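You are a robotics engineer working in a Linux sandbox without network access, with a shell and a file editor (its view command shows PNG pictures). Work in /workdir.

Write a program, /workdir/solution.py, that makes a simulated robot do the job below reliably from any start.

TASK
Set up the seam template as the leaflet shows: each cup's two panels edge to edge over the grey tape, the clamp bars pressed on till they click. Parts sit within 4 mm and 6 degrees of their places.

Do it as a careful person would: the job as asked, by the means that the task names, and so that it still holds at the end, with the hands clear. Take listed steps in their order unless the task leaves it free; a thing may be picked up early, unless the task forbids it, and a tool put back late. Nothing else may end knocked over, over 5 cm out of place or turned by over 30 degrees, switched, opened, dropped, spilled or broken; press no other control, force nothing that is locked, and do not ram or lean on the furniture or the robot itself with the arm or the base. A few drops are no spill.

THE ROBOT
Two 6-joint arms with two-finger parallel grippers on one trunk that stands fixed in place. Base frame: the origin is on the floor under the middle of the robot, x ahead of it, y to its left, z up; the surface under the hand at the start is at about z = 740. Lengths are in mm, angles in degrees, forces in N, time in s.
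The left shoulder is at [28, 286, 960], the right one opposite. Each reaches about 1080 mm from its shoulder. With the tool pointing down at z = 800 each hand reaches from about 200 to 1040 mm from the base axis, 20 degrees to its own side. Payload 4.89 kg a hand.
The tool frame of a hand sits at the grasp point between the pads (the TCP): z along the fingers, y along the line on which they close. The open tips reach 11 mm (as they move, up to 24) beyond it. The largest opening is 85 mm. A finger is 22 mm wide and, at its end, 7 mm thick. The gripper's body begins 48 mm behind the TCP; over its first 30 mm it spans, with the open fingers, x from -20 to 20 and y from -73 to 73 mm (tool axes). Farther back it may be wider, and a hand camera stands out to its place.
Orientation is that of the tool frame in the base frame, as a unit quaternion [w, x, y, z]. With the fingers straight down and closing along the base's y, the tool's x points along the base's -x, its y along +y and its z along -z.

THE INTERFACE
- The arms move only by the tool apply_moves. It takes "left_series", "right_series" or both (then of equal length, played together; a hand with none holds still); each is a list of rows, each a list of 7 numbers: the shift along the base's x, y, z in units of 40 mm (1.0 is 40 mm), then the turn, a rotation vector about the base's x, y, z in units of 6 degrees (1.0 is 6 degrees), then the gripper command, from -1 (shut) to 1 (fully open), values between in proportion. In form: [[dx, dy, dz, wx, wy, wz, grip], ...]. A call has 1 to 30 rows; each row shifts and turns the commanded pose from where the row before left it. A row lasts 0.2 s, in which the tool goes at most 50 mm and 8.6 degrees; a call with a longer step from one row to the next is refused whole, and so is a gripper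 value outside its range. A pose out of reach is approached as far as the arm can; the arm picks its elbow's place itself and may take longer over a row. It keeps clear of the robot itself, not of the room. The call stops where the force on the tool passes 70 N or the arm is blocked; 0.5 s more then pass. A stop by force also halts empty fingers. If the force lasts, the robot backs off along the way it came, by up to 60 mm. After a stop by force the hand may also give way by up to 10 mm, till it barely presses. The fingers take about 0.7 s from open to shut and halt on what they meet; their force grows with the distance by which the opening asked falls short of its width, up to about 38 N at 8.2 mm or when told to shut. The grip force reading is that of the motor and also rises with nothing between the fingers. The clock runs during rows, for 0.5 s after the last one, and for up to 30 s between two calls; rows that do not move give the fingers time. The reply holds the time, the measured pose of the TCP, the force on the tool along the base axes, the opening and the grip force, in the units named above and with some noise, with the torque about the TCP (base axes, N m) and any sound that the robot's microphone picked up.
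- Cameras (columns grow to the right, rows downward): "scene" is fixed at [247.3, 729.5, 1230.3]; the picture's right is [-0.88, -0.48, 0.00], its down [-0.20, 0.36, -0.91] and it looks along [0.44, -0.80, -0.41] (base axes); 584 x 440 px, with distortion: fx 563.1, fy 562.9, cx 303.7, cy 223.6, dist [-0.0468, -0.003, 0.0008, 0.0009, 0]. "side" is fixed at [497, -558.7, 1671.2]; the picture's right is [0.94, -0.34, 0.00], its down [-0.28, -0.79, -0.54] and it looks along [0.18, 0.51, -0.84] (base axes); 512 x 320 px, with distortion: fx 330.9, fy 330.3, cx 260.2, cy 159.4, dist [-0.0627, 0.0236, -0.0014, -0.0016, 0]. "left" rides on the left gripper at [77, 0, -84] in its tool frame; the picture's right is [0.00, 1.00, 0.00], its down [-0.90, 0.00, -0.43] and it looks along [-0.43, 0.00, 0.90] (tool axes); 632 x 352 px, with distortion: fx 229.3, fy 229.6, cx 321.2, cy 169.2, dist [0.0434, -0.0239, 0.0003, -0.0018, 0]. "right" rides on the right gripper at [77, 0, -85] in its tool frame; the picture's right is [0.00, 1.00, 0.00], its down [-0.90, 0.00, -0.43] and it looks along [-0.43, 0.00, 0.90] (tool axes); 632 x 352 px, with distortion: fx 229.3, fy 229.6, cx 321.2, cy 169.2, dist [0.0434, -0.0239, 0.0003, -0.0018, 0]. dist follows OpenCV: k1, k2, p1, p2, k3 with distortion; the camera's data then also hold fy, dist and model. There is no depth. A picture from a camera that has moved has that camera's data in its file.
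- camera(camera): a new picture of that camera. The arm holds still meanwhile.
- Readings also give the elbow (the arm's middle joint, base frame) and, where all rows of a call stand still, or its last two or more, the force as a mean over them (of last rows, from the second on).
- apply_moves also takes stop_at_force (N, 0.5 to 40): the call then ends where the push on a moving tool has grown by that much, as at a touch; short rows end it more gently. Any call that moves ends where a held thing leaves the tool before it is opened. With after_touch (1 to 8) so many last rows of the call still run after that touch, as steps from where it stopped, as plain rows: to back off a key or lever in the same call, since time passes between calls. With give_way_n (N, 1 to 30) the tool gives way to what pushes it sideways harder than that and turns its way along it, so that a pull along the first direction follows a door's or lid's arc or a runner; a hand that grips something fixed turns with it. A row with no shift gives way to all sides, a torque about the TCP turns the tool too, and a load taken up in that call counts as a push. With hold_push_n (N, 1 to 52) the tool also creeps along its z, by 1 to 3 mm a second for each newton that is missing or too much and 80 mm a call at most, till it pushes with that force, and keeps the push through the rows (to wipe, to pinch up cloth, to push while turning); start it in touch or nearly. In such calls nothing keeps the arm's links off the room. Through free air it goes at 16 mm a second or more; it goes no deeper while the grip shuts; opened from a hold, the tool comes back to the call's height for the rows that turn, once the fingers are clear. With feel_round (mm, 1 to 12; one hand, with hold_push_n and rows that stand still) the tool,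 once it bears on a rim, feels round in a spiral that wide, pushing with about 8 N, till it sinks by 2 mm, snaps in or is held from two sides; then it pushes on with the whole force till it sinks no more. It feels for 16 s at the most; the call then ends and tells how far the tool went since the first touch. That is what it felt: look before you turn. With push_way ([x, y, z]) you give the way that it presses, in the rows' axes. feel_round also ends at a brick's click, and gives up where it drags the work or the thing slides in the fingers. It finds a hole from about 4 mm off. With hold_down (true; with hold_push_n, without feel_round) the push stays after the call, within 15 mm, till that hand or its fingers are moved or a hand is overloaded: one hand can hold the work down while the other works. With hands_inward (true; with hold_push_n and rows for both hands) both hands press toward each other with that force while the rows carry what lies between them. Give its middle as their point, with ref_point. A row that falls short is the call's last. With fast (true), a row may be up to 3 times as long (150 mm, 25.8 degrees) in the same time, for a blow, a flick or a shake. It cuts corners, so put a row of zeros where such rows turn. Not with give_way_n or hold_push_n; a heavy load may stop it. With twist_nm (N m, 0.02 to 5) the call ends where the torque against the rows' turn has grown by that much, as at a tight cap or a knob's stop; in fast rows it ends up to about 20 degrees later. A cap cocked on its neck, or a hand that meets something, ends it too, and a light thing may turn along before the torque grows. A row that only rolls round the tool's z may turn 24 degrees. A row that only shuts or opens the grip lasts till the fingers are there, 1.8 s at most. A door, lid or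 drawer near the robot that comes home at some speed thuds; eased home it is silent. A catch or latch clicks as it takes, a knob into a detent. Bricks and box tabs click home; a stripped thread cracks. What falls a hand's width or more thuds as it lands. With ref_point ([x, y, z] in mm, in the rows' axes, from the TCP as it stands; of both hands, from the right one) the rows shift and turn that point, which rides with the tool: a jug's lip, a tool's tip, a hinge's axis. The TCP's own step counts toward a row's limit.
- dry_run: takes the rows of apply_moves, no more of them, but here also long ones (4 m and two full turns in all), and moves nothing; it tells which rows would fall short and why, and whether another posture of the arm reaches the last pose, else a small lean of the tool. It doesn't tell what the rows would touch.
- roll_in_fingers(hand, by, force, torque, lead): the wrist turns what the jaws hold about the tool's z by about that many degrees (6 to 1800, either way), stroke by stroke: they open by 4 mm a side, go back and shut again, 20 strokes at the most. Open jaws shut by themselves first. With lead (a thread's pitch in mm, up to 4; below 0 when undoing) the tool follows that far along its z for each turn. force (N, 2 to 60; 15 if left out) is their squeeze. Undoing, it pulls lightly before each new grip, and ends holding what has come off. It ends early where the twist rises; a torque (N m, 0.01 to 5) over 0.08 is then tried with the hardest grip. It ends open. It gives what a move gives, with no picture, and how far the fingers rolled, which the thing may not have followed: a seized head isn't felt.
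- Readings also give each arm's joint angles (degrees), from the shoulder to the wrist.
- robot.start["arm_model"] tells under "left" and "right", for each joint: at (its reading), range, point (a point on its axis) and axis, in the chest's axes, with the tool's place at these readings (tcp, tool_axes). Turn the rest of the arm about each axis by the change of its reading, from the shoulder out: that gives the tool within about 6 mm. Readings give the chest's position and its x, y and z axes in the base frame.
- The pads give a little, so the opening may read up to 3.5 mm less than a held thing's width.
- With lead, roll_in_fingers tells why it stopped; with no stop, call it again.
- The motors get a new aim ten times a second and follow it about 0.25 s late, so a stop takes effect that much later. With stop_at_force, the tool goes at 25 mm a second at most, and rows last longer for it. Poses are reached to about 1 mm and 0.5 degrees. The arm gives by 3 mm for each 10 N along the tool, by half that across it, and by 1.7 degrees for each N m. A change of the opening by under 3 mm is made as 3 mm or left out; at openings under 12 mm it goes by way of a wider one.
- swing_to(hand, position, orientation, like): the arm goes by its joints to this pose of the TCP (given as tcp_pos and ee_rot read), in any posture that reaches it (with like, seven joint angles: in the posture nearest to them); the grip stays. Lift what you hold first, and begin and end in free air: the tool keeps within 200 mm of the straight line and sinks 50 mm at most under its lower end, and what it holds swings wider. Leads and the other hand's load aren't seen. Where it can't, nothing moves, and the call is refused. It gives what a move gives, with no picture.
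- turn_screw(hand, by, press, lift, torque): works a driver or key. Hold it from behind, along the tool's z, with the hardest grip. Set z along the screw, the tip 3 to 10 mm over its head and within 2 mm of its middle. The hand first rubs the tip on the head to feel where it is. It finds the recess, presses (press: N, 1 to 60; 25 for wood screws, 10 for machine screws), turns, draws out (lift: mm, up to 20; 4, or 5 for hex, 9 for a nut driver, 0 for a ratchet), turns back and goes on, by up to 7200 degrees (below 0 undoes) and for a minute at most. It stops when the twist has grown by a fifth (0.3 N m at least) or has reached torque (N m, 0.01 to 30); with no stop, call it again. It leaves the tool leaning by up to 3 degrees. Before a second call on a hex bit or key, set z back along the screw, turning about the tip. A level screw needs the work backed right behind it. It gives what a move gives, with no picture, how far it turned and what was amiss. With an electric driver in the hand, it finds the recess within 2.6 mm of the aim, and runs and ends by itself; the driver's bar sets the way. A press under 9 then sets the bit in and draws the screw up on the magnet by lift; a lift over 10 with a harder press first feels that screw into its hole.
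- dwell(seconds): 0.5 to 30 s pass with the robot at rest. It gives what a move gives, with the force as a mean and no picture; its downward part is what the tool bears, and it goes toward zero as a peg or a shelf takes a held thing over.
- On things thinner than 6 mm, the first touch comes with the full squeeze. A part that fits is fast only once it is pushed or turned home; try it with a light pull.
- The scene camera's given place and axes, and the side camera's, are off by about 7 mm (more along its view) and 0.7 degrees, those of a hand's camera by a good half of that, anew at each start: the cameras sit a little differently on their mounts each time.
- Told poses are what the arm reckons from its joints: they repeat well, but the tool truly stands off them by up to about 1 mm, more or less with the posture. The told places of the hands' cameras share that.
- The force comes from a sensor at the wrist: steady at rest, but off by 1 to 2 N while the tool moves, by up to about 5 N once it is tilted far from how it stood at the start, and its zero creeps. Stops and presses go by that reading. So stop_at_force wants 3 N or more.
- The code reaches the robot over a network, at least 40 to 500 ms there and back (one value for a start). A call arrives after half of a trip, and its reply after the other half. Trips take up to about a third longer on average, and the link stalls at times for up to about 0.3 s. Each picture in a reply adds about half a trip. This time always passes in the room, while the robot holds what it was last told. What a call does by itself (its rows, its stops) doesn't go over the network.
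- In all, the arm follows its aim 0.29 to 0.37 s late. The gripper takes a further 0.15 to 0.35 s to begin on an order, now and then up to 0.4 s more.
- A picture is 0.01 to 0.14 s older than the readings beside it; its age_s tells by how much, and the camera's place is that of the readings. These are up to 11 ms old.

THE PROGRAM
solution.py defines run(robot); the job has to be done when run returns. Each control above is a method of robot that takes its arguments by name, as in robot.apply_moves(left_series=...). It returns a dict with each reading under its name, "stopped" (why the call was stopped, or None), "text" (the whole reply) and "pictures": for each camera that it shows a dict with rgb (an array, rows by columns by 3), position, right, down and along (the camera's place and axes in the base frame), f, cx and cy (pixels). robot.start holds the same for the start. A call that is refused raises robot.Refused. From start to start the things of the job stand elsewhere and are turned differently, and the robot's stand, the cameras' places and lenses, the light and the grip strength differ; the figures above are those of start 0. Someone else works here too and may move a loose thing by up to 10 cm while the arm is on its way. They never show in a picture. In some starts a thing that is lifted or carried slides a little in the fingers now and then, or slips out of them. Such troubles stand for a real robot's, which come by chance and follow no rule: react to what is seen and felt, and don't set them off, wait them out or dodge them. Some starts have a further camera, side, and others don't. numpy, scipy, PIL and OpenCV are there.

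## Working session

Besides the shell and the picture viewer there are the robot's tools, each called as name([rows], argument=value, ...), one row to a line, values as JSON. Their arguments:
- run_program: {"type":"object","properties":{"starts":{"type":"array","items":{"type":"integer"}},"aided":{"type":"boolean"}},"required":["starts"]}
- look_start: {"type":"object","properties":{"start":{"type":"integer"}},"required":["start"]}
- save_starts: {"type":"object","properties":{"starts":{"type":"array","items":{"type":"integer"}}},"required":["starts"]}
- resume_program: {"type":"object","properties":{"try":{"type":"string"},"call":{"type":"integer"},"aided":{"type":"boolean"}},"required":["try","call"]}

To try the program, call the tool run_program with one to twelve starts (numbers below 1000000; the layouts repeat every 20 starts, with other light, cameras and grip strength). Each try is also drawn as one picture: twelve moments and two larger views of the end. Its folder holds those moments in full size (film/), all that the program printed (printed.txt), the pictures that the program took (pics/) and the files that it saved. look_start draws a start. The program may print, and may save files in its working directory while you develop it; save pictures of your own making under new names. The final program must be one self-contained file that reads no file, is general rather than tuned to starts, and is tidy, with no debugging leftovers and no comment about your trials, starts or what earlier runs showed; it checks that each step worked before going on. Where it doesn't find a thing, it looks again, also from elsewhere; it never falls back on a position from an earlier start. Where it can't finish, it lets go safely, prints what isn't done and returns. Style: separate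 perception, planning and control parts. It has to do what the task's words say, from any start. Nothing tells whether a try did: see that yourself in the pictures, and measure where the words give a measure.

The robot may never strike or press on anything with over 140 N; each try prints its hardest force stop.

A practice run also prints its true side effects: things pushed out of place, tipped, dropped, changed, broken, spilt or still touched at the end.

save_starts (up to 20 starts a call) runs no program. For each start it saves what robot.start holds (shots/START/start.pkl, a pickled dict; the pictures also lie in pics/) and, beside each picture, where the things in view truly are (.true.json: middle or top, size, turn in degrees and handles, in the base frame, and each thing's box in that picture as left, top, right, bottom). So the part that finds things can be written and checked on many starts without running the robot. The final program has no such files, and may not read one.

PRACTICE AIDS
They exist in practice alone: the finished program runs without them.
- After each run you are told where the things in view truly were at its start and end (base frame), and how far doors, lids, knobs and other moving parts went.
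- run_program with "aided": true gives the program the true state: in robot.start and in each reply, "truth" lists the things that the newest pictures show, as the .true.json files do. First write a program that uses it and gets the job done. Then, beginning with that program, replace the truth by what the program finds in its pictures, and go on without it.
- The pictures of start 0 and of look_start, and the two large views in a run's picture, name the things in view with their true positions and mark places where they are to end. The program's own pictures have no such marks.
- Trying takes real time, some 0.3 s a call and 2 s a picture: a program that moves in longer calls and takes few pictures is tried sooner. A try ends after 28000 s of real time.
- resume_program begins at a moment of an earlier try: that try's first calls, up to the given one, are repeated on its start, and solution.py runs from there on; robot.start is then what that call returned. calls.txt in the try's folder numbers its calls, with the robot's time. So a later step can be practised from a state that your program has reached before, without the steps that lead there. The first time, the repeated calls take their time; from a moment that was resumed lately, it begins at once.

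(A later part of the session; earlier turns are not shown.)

```bash
cd /workdir && cat build.sh && wc -l src/*.py && cat src/e_job.py
```

```text
#!/bin/bash
cd /workdir
cat src/a_models.py src/b_perception.py src/c_planning.py src/d_control.py src/e_job.py > core.py
if [ "$1" = final ]; then cp core.py solution.py; else cat core.py src/z_debug.py > solution.py; fi
python -c "import solution" && wc -l core.py
  272 src/a_models.py
  646 src/b_perception.py
  328 src/c_planning.py
  215 src/d_control.py
  428 src/e_job.py
  126 src/z_debug.py
 2015 total
# ======================================================================================
# The job
# ======================================================================================

PARKING = (520.0, 420.0, 960.0)
LOOK_HEIGHT = 45.0
TRIES, MOST_MISHAPS = 20, 40


class Job:
    def __init__(self, robot):
        self.robot = robot
        self.arms = [Arm(robot, "left"), Arm(robot, "right")]
        self.active = self.arms[0]
        self.scene = Scene()
        self.tries, self.pushes, self.mishaps = Counter(), Counter(), 0

    # ---- Getting about ----------------------------------------------------------------

    def park(self, arm):
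        x, y, z = PARKING
        place = frame(x, arm.sign * y, z) @ FINGERS_DOWN
        if not is_near(arm.pose, place, 20, 5):
            arm.travel(place, min(arm.lowest(arm.pose) + 80, z - 60), FULL_OPENING)

    def go(self, arm, tool, opening=None):
        """Take this hand over the pose, with the other one out of its way."""
        for other in self.arms:
            if other is not arm:
                self.park(other)
        self.active = arm
        known = self.scene.template is not None
        arm.travel(tool, clear_height(self.scene) if known else TABLE_HEIGHT + 100, opening)

    def arm_for(self, *tools):
        """The arm for these poses: the one at work if it reaches them, else the nearest."""
        if all(can_reach(self.active, tool) for tool in tools):
            return self.active
        return min(self.arms, key=lambda arm: max(reach_of(arm, tool) for tool in tools))

    # ---- Looking ----------------------------------------------------------------------

    def look(self, arm):
        """Take a picture and learn from it, first of what the hand holds."""
        view, part = arm.view(), arm.part
        if part is not None:
            part.pose = view.tool @ arm.hold
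            pose = self.scene.locate_held(view, part)
            if pose is None:
                raise Mishap(f"the {part} isn't seen in the fingers")
            part.pose, arm.hold = pose, inv(view.tool) @ pose
            arm.camera.centre_on(part.shape, arm.hold)
        self.scene.update(view)
        return view

    def find(self, part):
        """Look from one place after another till the part is found."""
        for tool in lookouts(self.scene, part.last_pose):
            if part.pose is not None:
                return
            arm = self.arm_for(tool)
            if can_reach(arm, tool):
                self.go(arm, tool, FULL_OPENING)
                self.look(arm)
        if part.pose is None:
            raise Mishap(f"the {part} is nowhere to be seen")

    def measure(self, arm, view, part):
        """Measure a part in the view from over it; from a second side too if it was dropped or
        doesn't seem to lie flat on the likeliest surface."""
        scene = self.scene
        fit = scene.locate([view], part, part.pose)
        if fit.support < GOOD_FIT:
            part.lose()
            if not scene.search(view, part):
                return
            fit = scene.locate([view], part, part.pose)
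        aloft = abs(fit.pose[2, 3] - scene.levels_for(part, fit.pose)[0])
        if part.dropped or aloft > 0.5 or tilt_of(fit.pose) > 0.2:
            here = arm.pose
            arm.move(raised(here @ frame(y=-45 * arm.sign), 30), TRAVEL)
            both = scene.locate([view, arm.view()], part, fit.pose)
            fit = both if both.support >= GOOD_FIT - 0.1 else fit
            arm.move(here, TRAVEL)
        part.pose, part.checked = fit.pose, True
        if part.shape is BAR and tilt_of(fit.pose) <= TOPPLED:
            part.pose = unrolled(fit.pose, BAR.tip + 2)

    def examine(self, part, plan=None):
        """Hover over the part, as for the plan's grip if there is one, and measure it."""
        if plan is None:
            tool = tool_over(frame(*part.top()), LOOK_HEIGHT + 20, heading_along(part.pose))
            arm, opening = self.arm_for(tool), FULL_OPENING
        else:
            tool = part.pose @ plan.grip @ frame(z=-LOOK_HEIGHT)
            arm, opening = plan.arm, part.shape.width + plan.entry.margin
        part.checked = False
        self.go(arm, tool, opening)
        view = self.look(arm)
        if part.pose is not None:
            self.measure(arm, view, part)

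    def inspect(self, colour):
        """Look straight down on a cup and measure the panels that lie loose on it."""
        scene = self.scene
        tool = tool_over(scene.template @ frame(y=CUPS[colour]), 65, yaw_of(scene.template))
        arm = self.arm_for(tool)
        self.go(arm, tool, FULL_OPENING)
        view = self.look(arm)
        for panel in loose_on_cup(scene, colour):
            self.measure(arm, view, panel)
        return view

    # ---- Getting ready ----------------------------------------------------------------

    def first_views(self):
        if self.scene.template is None:
            for arm in self.arms:
                yield View(self.robot.start["pictures"][arm.side], arm.camera, arm.gap, arm.rise)
        for x, y, arm in product((600, 750, 450), (60, 300), self.arms):
            self.go(arm, frame(x, arm.sign * y, TABLE_HEIGHT + 240) @ FINGERS_DOWN)
            yield arm.view()

    def find_template(self):
        for view in self.first_views():
            fit = search_template(view, PLATE_HEIGHT)
            if fit.support >= GOOD_FIT and fit.count >= 3 * FEWEST_MARKS:
                self.scene.template = levelled(fit.pose, fit.pose[2, 3])
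                return
        raise Mishap("the template is nowhere to be seen")

    def calibrate(self, arm):
        """Find how the hand's camera really sits, from views of the template and a touch of it.
        The same views show where the parts on this side lie."""
        scene, side = self.scene, arm.sign
        views, fits = [], []
        for x, y, height, yaw in ((-170, 150, 190, 0), (-20, 250, 150, 0), (0, 100, 80, 70),
                                  (0, 100, 80, -70), (0, 100, 70, 0)):
            self.go(arm, tool_over(scene.template @ frame(x, side * y), height, yaw), FULL_OPENING)
            views.append(arm.view())
            fit = refind_template(views[-1], scene.template, [], ANYHOW)
            if fit is not None:
                fits.append(fit)
        if len(fits) < 3:
            raise Mishap(f"the {arm.side} camera doesn't make out the template")
        arm.camera.white = plate_colour(fits)
        bare = max((frame(y=side * y) for y in (100, 65, 35)),
                   key=lambda spot: is_bare(fits[-1], spot))
        height = arm.feel_height(tool_over(fits[-1].pose @ bare, tip_reach(0) + 14), 30)
        correction, template, error = fit_mount(fits, height)
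        if error > 1.0:
            raise Mishap(f"the {arm.side} camera's views of the template disagree")
        arm.camera.correction = correction
        arm.correct_heights(PLATE_HEIGHT - height)
        scene.template = levelled(template, PLATE_HEIGHT)
        for view in views:
            scene.update(View(view.picture, arm.camera, view.gap, arm.rise))

    def get_ready(self):
        """Find the template and calibrate both cameras, starting afresh after a mishap."""
        waiting = list(self.arms)
        for tries_left in (2, 1, 0):
            try:
                self.find_template()
                while waiting:
                    self.calibrate(waiting[0])
                    waiting.pop(0)
                return
            except Mishap as mishap:
                if not tries_left:
                    raise
                print(f"Trying again: {mishap}.")

    # ---- Moving parts -----------------------------------------------------------------

    def approach(self, part, goal, may_clear):
        """Hover over the part till a close look bears out the plan for it."""
        for _ in range(6):
            self.find(part)
            expected = part.pose
            plan = plan_transfer(self.scene, self.arms, part, goal)
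            if plan is None:
                self.clear_way(part, goal, may_clear)
                continue
            self.examine(part, plan)
            if part.checked and is_near(part.pose, expected, 10, 8):
                final = plan_transfer(self.scene, self.arms, part, goal)
                if final and final.arm is plan.arm and is_near(final.grip, plan.grip, 30, 1):
                    return final
        raise Mishap(f"the {part} can't be got at")

    def clear_way(self, part, goal, may_clear):
        """Look closely at what seems to hem the part in; if it does, slide or carry it aside."""
        scene = self.scene
        for thing in (part, bottleneck(scene, part, goal).culprit):
            if thing is not None and not thing.checked and not thing.clamped:
                return self.examine(thing)
        clearing = plan_clearing(scene, self.arms, part, goal) if may_clear else None
        if clearing is None:
            part.checked, part.stuck = False, []
            raise Mishap(f"there is no way to take the {part} to its place")
        if clearing.means == "carry":
            self.set_down(self.fetch(clearing.part, clearing.goal, may_clear=False))
        else:
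            self.slide(*clearing)

    def slide(self, part, goal, means, start):
        """Slide a part toward the goal. It counts as stuck that way unless it is seen to go."""
        before, end = part.middle(), self.scene.template @ goal
        shift = (part.middle(end) - before)[:2]
        arm = self.arm_for(start, frame(*shift) @ start)
        self.go(arm, start, 0.0)
        part.checked = False
        part.stuck.append(np.degrees(np.arctan2(shift[1], shift[0])) - yaw_of(self.scene.template))
        if means == "push":
            arm.shove(start, frame(*shift * (1 + PUSH_RUN_UP / norm(shift))) @ start)
        else:
            arm.drag(start, shift)
        part.pose = end
        self.examine(part)
        if part.pose is not None and (part.middle() - before)[:2] @ shift > 0.4 * shift @ shift:
            part.stuck.pop()

    def fetch(self, part, goal, may_clear=True):
        """Pick the part up and carry it on toward the goal. Give the plan that was followed."""
        try:
            plan = self.approach(part, goal, may_clear)
            plan.arm.grasp(part, plan.grip, plan.entry)
            plan.arm.lift(clear_height(self.scene))
            self.line_up(plan)
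        except Mishap:
            part.setbacks += 1
            raise
        return plan

    def target(self, plan):
        """The tool's pose that puts the held part at the plan's goal."""
        return self.scene.template @ plan.goal @ inv(plan.arm.hold)

    def line_up(self, plan):
        """Hover over the goal till a look shows the held part right over it."""
        arm = plan.arm
        for _ in range(3):
            expected = self.target(plan)
            self.go(arm, expected)
            self.look(arm)
            if is_near(self.target(plan), expected, 6, 5):
                break
        else:
            raise Mishap(f"the {arm.part} doesn't stay over its place")
        room = room_to_place(self.scene, arm.part, plan.goal, plan.grip)
        if room.size < LEAST_ROOM - 2:
            raise Mishap(f"something is in the way of the {arm.part}")
        self.go(arm, self.target(plan))

    def set_down(self, plan):
        arm, part = plan.arm, plan.arm.part
        if arm.lower(self.target(plan), 3.0) > 4.0:
            raise Mishap(f"the {part} met something over its place")
        arm.release()
        part.pose = self.scene.template @ plan.goal

    def let_go(self, arm):
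        """Put back what the hand still holds, and open it."""
        try:
            if arm.part is not None:
                arm.ease_off()
                arm.lift(clear_height(self.scene))
                self.go(arm, arm.origin)
                arm.lower(arm.origin, 10.0)
        except Mishap as mishap:
            print(f"While letting go: {mishap}.")
        arm.release()

    def recover(self):
        """After a mishap: let go, get clear and look at what has happened."""
        arm = self.active
        self.scene.doubt()
        self.let_go(arm)
        place = frame(*arm.pose[:2, 3], self.scene.template[2, 3])
        self.go(arm, tool_over(place, 110, heading_of(arm.pose)), FULL_OPENING)
        self.look(arm)

    # ---- The steps of the leaflet -----------------------------------------------------

    def push_seam_shut(self, colour):
        """Push the slim panel against the wide one, and both to their place."""
        scene = self.scene
        wide, slim = scene.pairs[colour]
        across = max(0.3, offset_in_cup(scene, wide)[1] + 1.0) + 0.5 * self.pushes[colour]
        joined = scene.template @ frame(y=CUPS[colour] + across)
        start, end = slim.pose @ frame(y=-5) @ PUSHER, joined @ PUSHER
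        arm = self.arm_for(start, end)
        self.pushes[colour] += 1
        wide.checked = slim.checked = False
        self.go(arm, start, 0.0)
        arm.shove(start, end)
        for panel in loose_on_cup(scene, colour):
            panel.pose = joined

    def lay_pair(self, colour):
        """Take the next step toward this cup's pair lying edge to edge, and see how it went."""
        scene, cup = self.scene, frame(y=CUPS[colour])
        wide, slim = scene.pairs[colour]
        for panel in (wide, slim):
            if panel.pose is None:
                return self.find(panel)
        if not all(panel.checked for panel in loose_on_cup(scene, colour)):
            return self.inspect(colour)
        if not (wide.clamped or lies_within(scene, wide, 2.2, (-LEAD - 1.8, 1.5), 3.0)):
            self.set_down(self.fetch(wide, cup @ frame(y=-LEAD)))
            self.pushes[colour] = 0
        elif not (slim.clamped or lies_within(scene, slim, 2.2, (-STAND_OFF - 8, 2.0), 7.0)):
            self.set_down(self.fetch(slim, cup @ frame(-DRIFT, -STAND_OFF)))
        else:
            self.push_seam_shut(colour)
        if not all(panel.checked for panel in loose_on_cup(scene, colour)):
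            self.inspect(colour)

    def put_away(self, bar):
        """Take a stray bar off the plate."""
        scene = self.scene
        self.find(bar)
        if is_astray(scene, bar):
            scene.doubt()
            spot = next(free_spots(scene, bar, scene.on_template(bar)), None)
            if spot is None:
                raise Mishap("there is no room to put a stray bar down")
            self.set_down(self.fetch(bar, spot))

    def choose_bar(self, seat):
        loose = [bar for bar in self.scene.bars if not bar.clamped]
        if all(bar.pose is None for bar in loose):
            self.find(loose[0])
        plans = {bar: plan_direct(self.scene, self.arms, bar, bar.pose, seat)
                 for bar in loose if bar.pose is not None}
        return min(plans, key=lambda bar: (bar.setbacks // 2, plans[bar] is None,
                                           plans[bar].cost if plans[bar] else bar.setbacks))

    def clamp(self, colour, seat):
        """Take a bar to the seat's two pins and press it on."""
        bar = self.choose_bar(seat)
        plan = self.fetch(bar, seat)
        arm = plan.arm
        if norm(plan.goal[:3, 3] - seat[:3, 3]) > 1:
            return self.set_down(plan)
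        arm.heard = ""
        for tries_left in (2, 1, 0):
            if misplacement(self.scene, colour) > 1:
                raise Mishap(f"the {colour} panels have moved")
            if arm.thread(self.target(plan)):
                break
            if not tries_left:
                raise Mishap("the bar's holes don't find the pins")
            self.line_up(plan)
        if not arm.press():
            raise Mishap("the bar doesn't click")
        arm.heard = ""
        arm.release(10.0)
        bar.pose = self.scene.template @ plan.goal
        if "pop" in arm.heard:
            raise Mishap("the bar has sprung loose")
        bar.clamped = True
        self.scene.pairs[colour][0 if seat[1, 3] > CUPS[colour] else 1].clamped = True

    def next_step(self):
        """The leaflet's first step that isn't done and still has tries left, or None. What has
        been dropped comes before all else, as it may lie on other parts."""
        scene = self.scene
        colours = sorted(CUPS, key=lambda cup: not any(part.dropped for part in scene.pairs[cup]))
        steps = [(bar, partial(self.put_away, bar)) for bar in scene.bars if is_astray(scene, bar)]
        steps += [(colour, partial(self.lay_pair, colour))
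                  for colour in colours if not is_settled(scene, colour)]
        steps += [(number, partial(self.clamp, colour, seat))
                  for number, (colour, seat) in enumerate(SEATS)
                  if misplacement(scene, colour) <= 1 and bar_on(scene, seat) is None]
        for name, step in steps:
            if self.tries[name] < TRIES:
                self.tries[name] += 1
                return step
        return None

    def work(self):
        step = self.next_step()
        while step is not None:
            try:
                step()
                step = self.next_step()
            except Mishap as mishap:
                self.mishaps += 1
                if self.mishaps > MOST_MISHAPS:
                    raise
                print(f"Trying again: {mishap}.")
                step = self.recover

    def review(self):
        """See that each cup's bars are still on their pins."""
        scene = self.scene
        for colour in reversed(CUPS):
            view = self.inspect(colour)
            for bar in (bar_on(scene, seat) for cup, seat in SEATS if cup == colour):
                if bar is not None and not scene.bears_out(view, bar):
                    bar.lose()

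    def withdraw(self):
        for arm in sorted(self.arms, key=lambda arm: arm is not self.active):
            if arm.part is not None:
                self.let_go(arm)
            self.park(arm)

    def unfinished(self):
        scene = self.scene
        if scene.template is None:
            return ["everything"]
        return ([f"laying the {cup} panels" for cup in CUPS if misplacement(scene, cup) > 1]
                + [f"a bar on the {cup} cup" for cup, seat in SEATS if not bar_on(scene, seat)])


def run(robot):
    job = Job(robot)
    for stages in ((job.get_ready, job.work, job.review, job.work), (job.withdraw,)):
        try:
            for stage in stages:
                stage()
        except Mishap as mishap:
            print(f"Giving up: {mishap}.")
    left = job.unfinished()
    print("Not done: " + ", ".join(left) + "." if left else "The template is set up.")
```

```bash
cd /workdir && cat src/a_models.py src/d_control.py
```

```text
"""Set up the seam template: lay each cup's two panels edge to edge, then clamp them.

The parts are, in this order: geometry, the shapes of the things, perception (hand cameras),
planning, control and the job itself. Lengths are in mm, angles in degrees, forces in N.
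A pose is a 4 x 4 matrix in the base frame.
"""
from collections import Counter, namedtuple
from functools import lru_cache, partial
from itertools import compress, islice, product

import cv2
import numpy as np
from numpy.linalg import inv, norm
from scipy.ndimage import gaussian_filter1d
from scipy.spatial.transform import Rotation

# ======================================================================================
# Geometry
# ======================================================================================


def frame(x=0.0, y=0.0, z=0.0, yaw=0.0, pitch=0.0, roll=0.0):
    pose = np.eye(4)
    pose[:3, :3] = Rotation.from_euler("ZYX", [yaw, pitch, roll], degrees=True).as_matrix()
    pose[:3, 3] = x, y, z
    return pose


def small_move(step):
    """The pose for a shift (first three numbers) and a rotation vector (last three)."""
    pose = np.eye(4)
    pose[:3, :3] = cv2.Rodrigues(np.radians(step[3:6]))[0]
    pose[:3, 3] = step[:3]
    return pose


def carry(pose, points):
    return np.asarray(points, float) @ pose[:3, :3].T + pose[:3, 3]


def raised(pose, height):
    return frame(z=height) @ pose


def levelled(pose, height):
    return frame(pose[0, 3], pose[1, 3], height, yaw_of(pose))


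def unrolled(pose, height):
    """The pose turned about a line along its x, at this height in it, till its y lies level."""
    roll = np.degrees(np.arctan2(pose[2, 1], pose[2, 2]))
    return pose @ frame(z=height, roll=-roll) @ frame(z=-height)


def yaw_of(pose):
    return np.degrees(np.arctan2(pose[1, 0], pose[0, 0]))


def tilt_of(pose):
    return np.degrees(np.arccos(np.clip(pose[2, 2], -1, 1)))


def turn_between(first, second):
    return Rotation.from_matrix(second[:3, :3] @ first[:3, :3].T).as_rotvec(degrees=True)


def is_near(first, second, distance, angle):
    return (norm(first[:3, 3] - second[:3, 3]) <= distance
            and norm(turn_between(first, second)) <= angle)


def rectangle(x0, x1, y0, y1):
    return np.array([(x0, y0), (x1, y0), (x1, y1), (x0, y1)], float)


def along_line(start, end, spacing, margin=0.0):
    """Evenly spaced points on a line, keeping a margin from its ends."""
    start, end = np.asarray(start, float), np.asarray(end, float)
    length = norm(end - start)
    count = max(0, round((length - 2 * margin) / spacing))
    distance = margin + (np.arange(count) + 0.5) / count * (length - 2 * margin)
    return start + np.outer(distance / length, end - start)


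class Prism:
    """A convex outline (anticlockwise) extruded along z, with sample points on its edges."""

    def __init__(self, outline, bottom, top):
        self.outline = np.asarray(outline, float)
        self.bottom, self.top = bottom, top
        count = len(self.outline)
        low = np.c_[self.outline, np.full(count, bottom)]
        high = np.c_[self.outline, np.full(count, top)]
        self.corners = np.vstack([low, high])
        sides = np.cross(np.roll(low, -1, 0) - low, (0, 0, 1))
        self.normals = np.vstack([sides / norm(sides, axis=1)[:, None], (0, 0, -1), (0, 0, 1)])
        self.offsets = np.r_[(self.normals[:count] * low).sum(1), -bottom, top]
        points, tangents, faces = [], [], []
        for i in range(count):
            j = (i + 1) % count
            for start, end, pair in ((low[i], low[j], (i, count)),
                                     (high[i], high[j], (i, count + 1)),
                                     (low[j], high[j], (i, j))):
                length = norm(end - start)
                line = along_line(start, end, 1.5 if 12 < length < 20 else 2.5, min(1, length / 4))
                points.append(line)
                tangents += [(end - start) / norm(end - start)] * len(line)
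                faces += [pair] * len(line)
        self.points = np.vstack(points)
        self.tangents, self.faces = np.array(tangents), np.array(faces)

    def distance(self, points):
        """How far the points lie outside (below 0: inside)."""
        return (points @ self.normals.T - self.offsets).max(-1)

    def plan_distance(self, points):
        """The same, as seen from above."""
        return (points @ self.normals[:-2].T - self.offsets[:-2]).max(-1)

    def entry(self, eye, points, margin=0.0):
        """Where the rays from the eye enter: 0 at the eye, 1 at the points, inf for a miss."""
        slope = (points - eye) @ self.normals.T
        slope[np.abs(slope) < 1e-9] = 1e-9
        cut = (self.offsets + margin - self.normals @ eye) / slope
        first = np.where(slope < 0, cut, -np.inf).max(-1)
        last = np.where(slope > 0, cut, np.inf).min(-1)
        return np.where((first < last) & (last > 0), first, np.inf)

    def rim(self, eye):
        """The edge points that bound the prism as seen from the eye: places, tangents, outward."""
        facing = self.normals @ eye > self.offsets
        on_rim = facing[self.faces[:, 0]] != facing[self.faces[:, 1]]
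        outward = self.normals[self.faces[on_rim]].sum(1)
        return self.points[on_rim], self.tangents[on_rim], outward


def corners_of(solids):
    """The corners of solids, each given as a prism and its pose."""
    return np.vstack([carry(pose, prism.corners) for prism, pose in solids])


def box_round(solid):
    corners = corners_of([solid])
    return corners.min(0), corners.max(0)


def clearance(first, second):
    """The distance between two solids (below 0: they overlap)."""
    (prism, pose), (other, other_pose) = first, second
    between = inv(other_pose) @ pose
    return min(other.distance(carry(between, prism.points)).min(),
               prism.distance(carry(inv(between), other.points)).min())


# ======================================================================================
# The shapes of the things
# ======================================================================================

TABLE_HEIGHT, PLATE_HEIGHT = 740.0, 756.0

# The template's frame lies in the middle of its top face: x along the seams, away from the
# printed names, y toward the black cup. The cups are listed in the leaflet's order.
PLATE = Prism(rectangle(-90, 90, -195, 195), -16.0, 0.0)
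BOARD = Prism(rectangle(-225, 95, -430, 430), -16.0, -8.0)
CUPS = {"black": 130.0, "beige": 0.0, "pink": -130.0}
TAPE_HALF_WIDTH = 6.0
PRINT_HALF_WIDTH = 0.8
PRINTED_CUP = Prism([(59.9, 0.0), (57.8, 12.3), (34.6, 31.4), (2.5, 48.6), (-27.0, 57.1),
                     (-47.5, 31.1), (-59.9, 0.0), (-53.5, -12.4), (-32.8, -29.1), (-4.4, -40.4),
                     (20.5, -42.6), (45.4, -31.0), (56.5, -15.5)], -0.1, 0.0)
PIN_ALONG, PIN_ACROSS, PIN_SHOULDER, PIN_HEIGHT = 72.0, 22.0, 5.0, 14.0
PIN = Prism([(6.5 * np.cos(a), 6.5 * np.sin(a)) for a in np.arange(8) * np.pi / 4], 0, PIN_HEIGHT)
SEATS = [(colour, frame(0, cup + y, PIN_SHOULDER))
         for colour, cup in CUPS.items() for y in (PIN_ACROSS, -PIN_ACROSS)]
RISER = Prism(rectangle(-4, 4, -12, 12), BOARD.top, PLATE.top)
FIXTURES = (
    [(PLATE, np.eye(4)), (BOARD, np.eye(4))]
    + [(PIN, frame(x, seat[1, 3])) for _, seat in SEATS for x in (-PIN_ALONG, PIN_ALONG)]
    + [(RISER, frame(x + offset, side * y)) for x, y in ((10, 267), (10, 367), (-145, 317))
       for side in (1, -1) for offset in (-25, 25)])

# A panel's frame lies on its underside, in the middle of its straight edge; a bar's in the
# middle of its underside, x along it. The fingers close along y, over `width`, with their tips
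# at height `tip` and about one of the `grips` (x, y).
Shape = namedtuple("Shape", "name prisms width tip grips")
WIDE = Shape("wide panel",
             [Prism([(58, 0), (56, 12), (33, 30), (2, 47), (-26, 55), (-46, 30), (-58, 0)], 0, 5)],
             54.6, 0.0, [(-22, 27.3), (-30, 27.3)])
SLIM = Shape("slim panel",
             [Prism([(-58, 0), (-52, -12), (-31, -28), (-4, -39), (20, -41), (44, -30), (55, -15),
                     (58, 0)], 0, 5)],
             41.0, 0.0, [(12, -20.5), (24, -20.5), (0, -20.2)])
BAR = Shape("clamp bar",
            [Prism(rectangle(-83, 83, -8, 8), 0, 5),
             Prism(rectangle(-44.5, 44.5, -5.4, 5.4), 5, 18.4)],
            12.0, 9.5, [(0, 0), (-12, 0), (12, 0)])
ON_ITS_SIDE = frame(z=7.85, roll=101)
TOPPLED = 55.0

# What the task allows, what counts as edge to edge, and the share of these that is aimed at.
ALLOWED_SHIFT, ALLOWED_TURN, ALLOWED_SEAM = 4.0, 6.0, 1.6
AIM = 0.65

FINGERS_DOWN = np.diag([-1.0, 1.0, -1.0, 1.0])
FINGER_WIDTH, FINGER_THICKNESS, PAD_LENGTH, FULL_OPENING = 22.0, 7.0, 38.0, 85.0


def tip_reach(gap):
    """How far the fingertips stand beyond the TCP at this opening."""
    return np.interp(gap, [0, 12, 25, 41, 55, 70, 85], [24.0, 24.3, 23.9, 22.3, 19.9, 16.2, 10.7])


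@lru_cache(maxsize=None)
def finger_solids(gap):
    """The pads, their links and the palm at this opening, as (prism, pose in the tool frame)."""
    pad, tip = gap / 2, float(tip_reach(gap))
    root = tip - PAD_LENGTH
    sections = [
        ([(pad, root), (pad + 12, root), (pad + FINGER_THICKNESS, tip), (pad, tip)], 11.0),
        ([(pad + 1, root - 12), (pad + 26, root - 22), (pad + 26, root - 4), (pad + 12, root + 14),
          (pad + 1, root)], 14.0),
        ([(7, -60), (58, -60), (pad + 24, root - 14), (pad + 4, root - 8)], 17.0),
        (rectangle(0, 30, -90, -63), 37.0)]
    across = np.array([[0, 0, 1, 0], [1, 0, 0, 0], [0, 1, 0, 0], [0, 0, 0, 1]], float)
    prisms = [Prism(cv2.convexHull(np.float32(outline))[:, 0], -half, half)
              for outline, half in sections]
    return [(prism, frame(yaw=turn) @ across) for prism in prisms for turn in (0, 180)]


def fingers_at(tool, gap):
    return [(prism, tool @ place) for prism, place in finger_solids(round(gap))]


class Part:
    """A loose part and what is known of it. Its pose is None while it is not found; `checked`
    tells that the pose comes from a close look meant for it, `dropped` that it lies where it
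    fell; `setbacks` counts the tries to move it that went wrong, and `stuck` lists the headings
    in which it would not slide."""

    def __init__(self, shape, colour):
        self.shape, self.colour = shape, colour
        self.pose = self.last_pose = None
        self.held = self.clamped = self.checked = self.dropped = False
        self.setbacks, self.stuck = 0, []

    def __str__(self):
        return self.shape.name if self.shape is BAR else f"{self.colour} {self.shape.name}"

    def lose(self):
        self.pose, self.last_pose = None, self.pose
        self.held = self.clamped = self.checked = False

    def solids(self, pose=None):
        return [(prism, self.pose if pose is None else pose) for prism in self.shape.prisms]

    def corners(self, pose=None):
        return corners_of(self.solids(pose))

    def middle(self, pose=None):
        return self.corners(pose).mean(0)

    def top(self):
        prism = self.shape.prisms[-1]
        return carry(self.pose, (*prism.outline.mean(0), prism.top))

    def resting(self, level, yaw, attitude, eye, middle):
        """Its pose on a level surface, with its middle on the line from the eye to a point."""
        pose = frame(z=level, yaw=yaw) @ attitude
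        own, sight = self.middle(pose), middle - eye
        return frame(*(eye + sight * (own[2] - eye[2]) / sight[2] - own)) @ pose


# ======================================================================================
# Control
# ======================================================================================

# Paces are in mm a row.
TRAVEL, CARRY, RISE, APPROACH, SLIDE, CREEP = 45.0, 25.0, 12.0, 5.0, 1.5, 1.0
TOUCH, BUMP, DRAG_PUSH = 3.5, 6.0, 5.0
PRESSES = (22.0, 32.0, 40.0)
ARM_STIFFNESS = 1.9
PANEL_SQUEEZE = 5.0
THREADED = 4.3
STILL = np.zeros(6)


class Mishap(Exception):
    """A step did not work out."""


def numbers_of(tool):
    upright = Rotation.from_matrix((tool @ FINGERS_DOWN)[:3, :3])
    return np.r_[tool[:3, 3], upright.as_euler("ZYX", degrees=True)]


class Arm:
    """One arm with its gripper and camera. While it holds a part, `hold` is that part's pose in
    the tool's frame and `origin` the tool's pose where it took it. `rise` corrects the heights
    that it tells."""

    def __init__(self, robot, side):
        self.robot, self.side = robot, side
        self.sign = 1 if side == "left" else -1
        start = robot.start
        self.base = np.add(start["chest position"], start["arm_model"][side]["point"][0])
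        self.rise = 0.0
        self.read(start)
        self.camera = Camera(start["pictures"][side], self.pose)
        self.opening = FULL_OPENING
        self.heard = ""
        self.part = self.hold = self.origin = self.held_gap = None

    def read(self, reply):
        w, x, y, z = reply[self.side + "_ee_rot"]
        self.pose = raised(frame(*reply[self.side + "_tcp_pos"]), self.rise)
        self.pose[:3, :3] = Rotation.from_quat([x, y, z, w]).as_matrix()
        self.gap = reply[self.side + "_finger_gap"]
        self.push = reply[self.side + "_ft_force"][2]

    def view(self):
        picture = self.robot.camera(camera=self.side)["pictures"][self.side]
        return View(picture, self.camera, self.gap, self.rise)

    def correct_heights(self, by):
        self.rise += by
        self.pose = raised(self.pose, by)

    def play(self, steps, **options):
        """Run steps (shift, rotation vector) and give the reason if they were stopped."""
        grip = 2 * self.opening / FULL_OPENING - 1
        rows = [[float(value) for value in (*step[:3] / 40, *step[3:] / 6, grip)] for step in steps]
        for first in range(0, len(rows), 30):
            options[self.side + "_series"] = rows[first:first + 30]
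            try:
                reply = self.robot.apply_moves(**options)
            except self.robot.Refused as refusal:
                raise Mishap(f"a move of the {self.side} arm was refused: {refusal}")
            self.read(reply)
            self.heard += str(reply.get("heard", ""))
            if self.part is not None:
                self.follow_part()
            if reply["stopped"]:
                return reply["stopped"]
        return None

    def follow_part(self):
        part = self.part
        part.pose = self.pose @ self.hold
        if self.gap < self.held_gap - 3:
            self.part, part.dropped = None, True
            part.lose()
            raise Mishap(f"the {part} has left the fingers")

    def move(self, target, pace, guard=None):
        """Go straight to the pose. With a guard, tell whether a touch ended the move."""
        start, end = numbers_of(self.pose), numbers_of(target)
        count = int(max(norm(end[:3] - start[:3]) / pace, norm(end[3:] - start[3:]) / 7)) + 1
        shares = np.linspace(0, 1, count + 1)
        if pace > APPROACH:
            shares = np.r_[0, shares[1] / 3, shares[1:-1], 1 - shares[1] / 3, 1]
        poses = [frame(*(start + share * (end - start))) for share in shares]
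        steps = [np.r_[b[:3, 3] - a[:3, 3], turn_between(a, b)] for a, b in zip(poses, poses[1:])]
        stop = self.play(steps + [STILL], **({"stop_at_force": guard} if guard else {}))
        if stop and not (guard and "force" in stop):
            raise Mishap(stop)
        return bool(stop)

    def settle(self, target, tolerance):
        """Correct what the arm's friction has left of the way to the pose."""
        for _ in range(2):
            if norm(self.pose[:2, 3] - target[:2, 3]) > tolerance:
                self.move(target, APPROACH)

    def set_opening(self, opening):
        self.opening = opening
        self.play([STILL] * 3)

    def lowest(self, tool):
        """The height of the lowest point of the fingers and what they hold, at this pose."""
        solids = fingers_at(tool, min(self.gap, self.opening))[:2]
        if self.part is not None:
            solids = solids + self.part.solids(tool @ self.hold)
        return corners_of(solids)[:, 2].min()

    def above(self, tool, height):
        return raised(tool, max(0.0, height - self.lowest(tool)))

    def travel(self, target, height, opening=None):
        """Go to the pose, or as near over it as keeps everything above this height."""
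        if self.lowest(self.pose) < height - 2:
            self.move(self.above(self.pose, height), RISE)
        if opening is not None:
            self.opening = opening
        self.move(self.above(target, height), TRAVEL if self.part is None else CARRY)

    def lower(self, target, beyond):
        """Come down along the tool to the pose, and at most so far beyond it. Tell how far short
        of the pose something was touched (-inf if nothing was)."""
        close = target @ frame(z=-4)
        touched = self.move(close, APPROACH, BUMP)
        if not touched:
            self.settle(close, 0.9)
            touched = self.move(target @ frame(z=beyond), CREEP, TOUCH)
        return (inv(self.pose) @ target)[2, 3] if touched else -np.inf

    def feel_height(self, tool, depth):
        """The height of what the shut fingers meet, going down from this pose."""
        self.opening = 0.0
        self.move(tool, TRAVEL)
        if not self.move(raised(tool, -depth), SLIDE, TOUCH):
            raise Mishap("the fingers met nothing")
        height = self.pose[2, 3] - tip_reach(0)
        self.move(tool, RISE)
        return height

    def grasp(self, part, grip, entry):
        """Come down from over the part and close on it."""
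        tool, width = part.pose @ grip @ frame(y=entry.aside), part.shape.width
        self.opening = width + entry.margin
        self.move(tool @ frame(z=-35), CARRY)
        above_grip = self.lower(tool, 0.0) + tip_reach(width) - tip_reach(self.gap)
        if above_grip > 5.5:
            raise Mishap(f"the fingers met something on the way to the {part}")
        self.set_opening(0.0 if part.shape is BAR else width - PANEL_SQUEEZE)
        if abs(self.gap - width) > 2.5:
            raise Mishap(f"the fingers did not close on the {part}")
        self.part, self.origin, self.held_gap, part.held = part, self.pose, self.gap, True
        x, _, z = (inv(self.pose) @ tool)[:3, 3]
        self.hold, part.dropped, part.stuck = frame(x=x, z=z) @ inv(grip), False, []

    def lift(self, height):
        """Raise the held part. A first stop may come from a load going off the fingers."""
        if all(self.move(self.above(self.pose, height), APPROACH, BUMP) for _ in range(2)):
            raise Mishap(f"the {self.part} is caught")

    def release(self, margin=RELEASE_MARGIN):
        if self.part is not None:
            self.part.held = self.part.checked = False
        self.part = self.hold = None
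        self.set_opening(min(self.gap + margin, FULL_OPENING))

    def thread(self, seated):
        """Lower the held bar over the pins, feeling round for them if it lands on their tops.
        Tell whether it has got down to where it needs pressing."""
        over = raised(seated, PIN_HEIGHT - PIN_SHOULDER + 2)
        if not self.move(over, APPROACH, BUMP):
            self.settle(over, 0.5)
            self.move(raised(self.pose, seated[2, 3] - self.pose[2, 3] - 4), CREEP, BUMP)
        if THREADED < self.pose[2, 3] - seated[2, 3] < PIN_HEIGHT - PIN_SHOULDER + 3:
            self.play([STILL] * 2, hold_push_n=9, feel_round=3)
        return self.pose[2, 3] - seated[2, 3] <= THREADED

    def has_clicked(self):
        """Whether a fastening was heard to take hold, and not to come undone since."""
        return max(map(self.heard.rfind, ("snap", "click"))) > self.heard.rfind("pop")

    def press(self):
        """Press the held bar down, harder each time, till it clicks. Tell whether it is fast."""
        for force in PRESSES:
            if self.has_clicked():
                return True
            if not self.move(raised(self.pose, -force / ARM_STIFFNESS - 6), SLIDE, force):
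                self.ease_off()
        return self.has_clicked() or self.move(raised(self.pose, 8), CREEP, 3.0)

    def ease_off(self):
        for _ in range(3):
            if self.push > TOUCH:
                self.play([np.array([0, 0, self.push / ARM_STIFFNESS / 4, 0, 0, 0])] * 4)

    def shove(self, start, end):
        """Bring the shut fingers down at the start, slide them to the end and back off."""
        if self.lower(start, 0.0) > 1.0:
            raise Mishap("the fingers met something on the way down to push")
        blocked = self.move(end, SLIDE, BUMP)
        self.move(self.pose @ inv(end) @ start, APPROACH)
        if blocked:
            raise Mishap("the push was blocked")

    def drag(self, start, shift):
        """Set the shut fingers on a part at the start and slide it along under a light push."""
        self.lower(start, 10.0)
        count = int(norm(shift) / SLIDE) + 1
        steps = [STILL] * 3 + [np.r_[shift / count, 0, 0, 0, 0]] * count + [STILL]
        self.play(steps, hold_push_n=DRAG_PUSH, stop_at_force=2 * BUMP)
```

```bash
cd /workdir && cat src/c_planning.py
```

```text
# ======================================================================================
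# Planning
# ======================================================================================

# A grip is the tool's pose in the part's frame. Goals are poses in the template's frame.
Plan = namedtuple("Plan", "cost arm grip entry goal")

# A clearing takes a part to a goal by some means: "carry", or "push" or "drag" with the shut
# fingers, which then start at the tool's pose beside or on the part.
Clearing = namedtuple("Clearing", "part goal means tool")

# How the fingers come down round a part: by how much they are opened beyond its width, how far
# they stand off its middle, and how far short of the grip's depth they may be stopped.
Entry = namedtuple("Entry", "margin aside short")
ENTRIES = [Entry(margin, aside, short) for short in (0.0, 1.8, 3.2)
           for margin, aside in ((16, 0), (10, 0), (6, 0), (10, 3.5), (10, -3.5))]

TOOL_LENGTH = 242.0
WRIST_REACH = (250.0, 905.0)
WRIST_TURN, WRIST_TILT = 120.0, 30.0
RELEASE_MARGIN = 5.0
PUSH_RUN_UP = 4.0

# The room that a grip has to offer changes with each setback: after two tight tries the part is
# freed first, and after that a grip is felt for even where there seems to be no room.
LEAST_ROOM, GOOD_ROOM = 0.5, 2.5
ROOMS_WANTED = (LEAST_ROOM, LEAST_ROOM, GOOD_ROOM, -3.0)

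# The wide panel is laid a little over the seam's line and the slim one a finger's width off.
# Pushed to its place, the slim one then takes the wide one along, which shuts the seam. The
# shut fingers push flat on a slanted edge, so that the panel also drifts along the seam.
LEAD, STAND_OFF, DRIFT = 2.0, 15.0, 1.0
PUSHER = frame(8, -40, 1.8, -4.8) @ frame(0, 1 - FINGER_THICKNESS, tip_reach(0)) @ FINGERS_DOWN


def tool_over(place, height, yaw=0.0):
    """The tool pointing straight down at this height over a pose."""
    return frame(*place[:2, 3], place[2, 3] + height, yaw) @ FINGERS_DOWN


def heading_of(tool):
    return yaw_of(tool @ FINGERS_DOWN)


def heading_along(pose):
    """The heading, turned as little as may be, at which the tool lines up with the pose."""
    return (yaw_of(pose) + 90) % 180 - 90


def reach_of(arm, tool):
    wrist = carry(tool, (0, 0, -TOOL_LENGTH))
    return norm(wrist[:2] - arm.base[:2])


def can_reach(arm, tool):
    return (WRIST_REACH[0] <= reach_of(arm, tool) <= WRIST_REACH[1]
            and abs(heading_of(tool)) <= WRIST_TURN and tilt_of(tool @ FINGERS_DOWN) <= WRIST_TILT)


def clear_height(scene):
    """The height from which on things may be moved about."""
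    tops = [part.corners()[:, 2].max() for part in scene.others() if not part.held]
    return max([scene.template[2, 3] + PIN_HEIGHT + 5] + tops) + 7


def lookouts(scene, near=None):
    """Poses of the tool from which to look for things: round the given pose, then all over."""
    poses = []
    if near is not None:
        spot = frame(*near[:2, 3], scene.template[2, 3])
        poses += [tool_over(spot, 130), tool_over(frame(x=-70) @ spot, 170)]
    for y, x in product((0, 220, -220, 420, -420), (-170, -20, -300)):
        poses.append(tool_over(scene.template @ frame(x, y), 170))
    return poses


# ---- Carrying -------------------------------------------------------------------------


def grips_of(part):
    """The grips on a part, each with its rank. After every second setback another comes first."""
    shape = part.shape
    height = shape.tip + tip_reach(shape.width)
    return [(frame(x, y, height, turn) @ FINGERS_DOWN, (i - part.setbacks // 2) % len(shape.grips))
            for i, (x, y) in enumerate(shape.grips) for turn in (0, 180)]


def room_wanted(part):
    return ROOMS_WANTED[part.setbacks % len(ROOMS_WANTED)]


def room_to_pick(scene, part, tool):
    """The room that the fingers have round the part with the first entry that leaves them
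    enough (else with the best), and that entry. The tips sink as they close, so the open
    fingers are taken to reach that deep. A narrow or shallow entry counts as tight."""
    options = []
    for entry in ENTRIES:
        opening = part.shape.width + entry.margin
        play = min(entry.margin / 2 - abs(entry.aside), 8 - 2.3 * entry.short)
        depth = tip_reach(part.shape.width) - tip_reach(opening) - entry.short
        fingers = fingers_at(tool @ frame(y=entry.aside, z=depth), opening)
        room = scene.room_for(fingers[:4], part)
        options.append((room._replace(size=min(room.size, play)), entry))
        if room.size >= max(play / 2, LEAST_ROOM):
            return options[-1]
    return max(options, key=lambda option: option[0].size)


def room_to_place(scene, part, goal, grip):
    pose = scene.template @ goal
    solids = fingers_at(pose @ grip, part.shape.width + RELEASE_MARGIN)[:4]
    if part.shape is BAR:
        return min(scene.room_for(solids, part), scene.room_for(part.solids(pose)[1:], part),
                   key=lambda room: room.size)
    return scene.room_for(solids + part.solids(pose), part)


def bottleneck(scene, part, goal):
    """The least room met in picking the part and placing it at the goal, with the best grip."""
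    return max((min(room_to_pick(scene, part, part.pose @ grip)[0],
                    room_to_place(scene, part, goal, grip), key=lambda room: room.size)
                for grip, _ in grips_of(part)[::2]), key=lambda room: room.size)


def plan_direct(scene, arms, part, start, goal):
    """The best way for one hand to take the part from the start to the goal, or None."""
    goals = [goal, goal @ frame(yaw=180)] if part.shape is BAR else [goal]
    plans = []
    for (grip, rank), goal in product(grips_of(part), goals):
        pick, place = start @ grip, scene.template @ goal @ grip
        able = [arm for arm in arms if can_reach(arm, pick) and can_reach(arm, place)]
        if not able:
            continue
        room, entry = room_to_pick(scene, part, pick)
        if (room.size < room_wanted(part)
                or room_to_place(scene, part, goal, grip).size < LEAST_ROOM):
            continue
        cost = (30 * rank + 100 * entry.short - 40 * min(room.size, 5)
                + 0.3 * norm(pick[:3, 3] - place[:3, 3])
                + 0.3 * (abs(heading_of(pick)) + abs(heading_of(place))))
        for arm in able:
            effort = (reach_of(arm, pick) + reach_of(arm, place)
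                      + 0.1 * abs(heading_of(pick) - heading_of(arm.pose)))
            plans.append(Plan(cost + effort, arm, grip, entry, goal))
    return min(plans, key=lambda plan: plan.cost, default=None)


def free_spots(scene, part, near):
    """Goals where the part can be set down for a while, those next to the given one first."""
    spots = list(product(range(-205, 80, 15), range(-385, 386, 35), [BOARD.top], (90, -90, 0)))
    if part.shape is not BAR:
        spots += product([0], range(-130, 131, 13), [PLATE.top], (0, 90, -90))
    spots.sort(key=lambda spot: norm(spot[:2] - near[:2, 3]) + abs(spot[3]))
    for spot in (frame(*numbers) for numbers in spots):
        on_board = BOARD.plan_distance(part.corners(spot)).max() < -5
        if on_board and scene.room_for(part.solids(scene.template @ spot), part).size > 14:
            yield spot


def plan_transfer(scene, arms, part, goal):
    """The next carry toward the goal: straight there, else to a spot from which that works."""
    plan = plan_direct(scene, arms, part, part.pose, goal)
    if plan is not None or bottleneck(scene, part, goal).size < room_wanted(part):
        return plan
    for spot in free_spots(scene, part, goal):
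        plan = plan_direct(scene, arms, part, part.pose, spot)
        if plan and plan_direct(scene, arms, part, scene.template @ spot, goal):
            return plan
    return None


# ---- Clearing the way -----------------------------------------------------------------


def pusher_for(scene, part, shift):
    """The tool's pose behind the part (behind a bar's rib) from which the shut fingers can push
    it by this shift in the base frame, or None."""
    prism = part.shape.prisms[-1]
    ahead = frame(*part.middle(), np.degrees(np.arctan2(shift[1], shift[0])))
    points = carry(inv(ahead) @ part.pose, prism.points)
    for turn, depth, width in ((0, FINGER_WIDTH / 2, FINGER_THICKNESS),
                               (90, FINGER_THICKNESS, FINGER_WIDTH / 2)):
        x, _, z = points[np.abs(points[:, 1]) < width].T
        height = z[x < x.min() + 3].min() + 0.35 * (prism.top - prism.bottom)
        tip = ahead @ frame(x.min() - depth - PUSH_RUN_UP, 0, height, turn)
        tool = tool_over(tip, tip_reach(0), heading_along(tip))
        fingers = [solid for share in (0, 0.5, 1)
                   for solid in fingers_at(frame(*share * shift) @ tool, 0)[:4]]
        if scene.room_for(fingers, part).size > 1.5:
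            return tool
    return None


def dragger_at(part, spot):
    return tool_over(frame(*spot), tip_reach(0), heading_along(part.pose))


def slides_of(scene, part):
    """The ways to slide a part: so that it ends flat on a surface, or, if it is propped up, a
    little way along its slope. A bar goes lengthwise only, so that it can't tip over. A push is
    surer than a drag, which takes only a panel along, and a propped one not far."""
    start = scene.on_template(part)
    if part.shape is BAR:
        ways = product((25, 50, 75, 100), (yaw_of(start), yaw_of(start) + 180))
    else:
        ways = product((8, STAND_OFF, 25, 40, 60, 90, 120), (-90, 90, 180, 0, -135, 135, -45, 45))

    def room_at(pose):
        return scene.room_for(part.solids(scene.template @ pose), part).size

    propped = tilt_of(start) > 3
    least = min(room_at(start) - (3.0 if propped else 1.0), 1.0)
    for distance, heading in ways:
        way = carry(frame(yaw=heading), (distance, 0, 0))
        goal = frame(*way[:2], max(0.0, -way @ start[:3, 2] / start[2, 2])) @ start
        if (any(np.cos(np.radians(heading - stuck)) > 0.9 for stuck in part.stuck)
                or min(room_at(goal), room_at((start + goal) / 2)) <= least):
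            continue
        shift = scene.template[:3, :3] @ way
        level, beyond = (scene.surface_under(part.middle() + share * shift) for share in (1, 1.25))
        if level == beyond and room_at(levelled(goal, level)) > max(least, -1.0):
            goal = levelled(goal, level)
        elif not propped or distance > 25:
            continue
        pusher = pusher_for(scene, part, shift)
        if pusher is not None:
            yield Clearing(part, goal, "push", pusher)
        elif part.shape is not BAR and (distance <= STAND_OFF or not propped):
            yield Clearing(part, goal, "drag", dragger_at(part, part.top()))


def righting_of(scene, bar):
    """A bar on its side stands up when its upper edge is drawn away from its rib, near an end."""
    edge = np.copysign(8, bar.pose[2, 1])
    spots = sorted((carry(bar.pose, (x, edge, 2)) for x in (-66, 66)), key=lambda spot: spot[2])
    away = -bar.pose[:3, 2] * (1, 1, 0)
    goal = levelled(frame(*12 * away / norm(away)) @ bar.pose, bar.corners()[:, 2].min())
    return Clearing(bar, inv(scene.template) @ goal, "drag",
                    dragger_at(bar, spots[len(bar.stuck) % 2]))


def plan_clearing(scene, arms, part, goal):
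    """The least slide of the part, or slide or carry of what hems it in, that gets it past that;
    else the one that helps the most, or None."""
    present, culprit = bottleneck(scene, part, goal)
    movable = [thing for thing in (part, culprit) if thing is not None and not thing.clamped]
    for thing in movable:
        if thing.shape is BAR and tilt_of(thing.pose) > TOPPLED:
            return righting_of(scene, thing)
    options = [option for thing in movable for option in slides_of(scene, thing)]
    if culprit in movable:
        options += [Clearing(culprit, spot, "carry", None)
                    for spot in islice(free_spots(scene, culprit, scene.on_template(culprit)), 12)
                    if plan_direct(scene, arms, culprit, culprit.pose, spot)]

    def effort(option):
        distance = round(norm(option.goal[:2, 3] - scene.on_template(option.part)[:2, 3]))
        return {"push": distance, "drag": 1.5 * distance, "carry": 45}[option.means]

    helpful = []
    for option in sorted(options, key=effort):
        kept, option.part.pose = option.part.pose, scene.template @ option.goal
        room = bottleneck(scene, part, goal)
        option.part.pose = kept
        if room.size >= GOOD_ROOM:
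            return option
        if room.size > present + 1 or room.culprit not in (culprit, None):
            helpful.append((room.size, option))
    return max(helpful, key=lambda rated: rated[0], default=(None, None))[1]


# ---- Judging the work -----------------------------------------------------------------


def offset_in_cup(scene, panel):
    """How a panel lies on its cup: along the seam, across it, turned; inf if not flat on it."""
    if panel.pose is not None:
        pose = frame(y=-CUPS[panel.colour]) @ scene.on_template(panel)
        if abs(pose[2, 3]) < 2.5 and tilt_of(pose) < 2.5:
            return np.r_[(panel.middle(pose) - panel.middle(np.eye(4)))[:2], yaw_of(pose)]
    return np.full(3, np.inf)


def lies_within(scene, panel, along, across, turn):
    x, y, yaw = offset_in_cup(scene, panel)
    return abs(x) <= along and across[0] <= y <= across[1] and abs(yaw) <= turn


def misplacement(scene, colour):
    """How far a cup's pair is from lying edge to edge in its place, as a share of what is
    allowed."""
    wide, slim = scene.pairs[colour]
    offsets = np.array([offset_in_cup(scene, wide), offset_in_cup(scene, slim)])
    if np.isinf(offsets).any():
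        return np.inf
    gap = (inv(slim.pose) @ wide.pose)[1, 3]
    return max(norm(offsets[:, :2], axis=1).max() / ALLOWED_SHIFT,
               np.abs(offsets[:, 2]).max() / ALLOWED_TURN, gap / ALLOWED_SEAM, -gap / ALLOWED_SHIFT)


def loose_on_cup(scene, colour):
    """The panels of this colour that lie about their cup with no bar on them."""
    cup = scene.template @ frame(y=CUPS[colour])
    return [panel for panel in scene.pairs[colour] if panel.pose is not None and not panel.clamped
            and norm(panel.pose[:2, 3] - cup[:2, 3]) < 40]


def is_settled(scene, colour):
    """Whether a close look has shown this cup's pair lying well."""
    good = 1 if scene.pairs[colour][0].clamped else AIM
    return (misplacement(scene, colour) <= good
            and all(panel.checked for panel in loose_on_cup(scene, colour)))


def is_astray(scene, bar):
    """Whether a loose bar lies over the plate, or may have fallen onto it."""
    if bar.pose is None:
        return bar.dropped
    places = carry(bar.pose, BAR.prisms[0].points)
    return not bar.clamped and scene.is_over(PLATE, places, -10.0).any()


def bar_on(scene, seat):
    """The bar that is clamped on this seat, or None."""
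    return next((bar for bar in scene.bars
                 if bar.clamped and norm(scene.on_template(bar)[:3, 3] - seat[:3, 3]) < 10), None)
```

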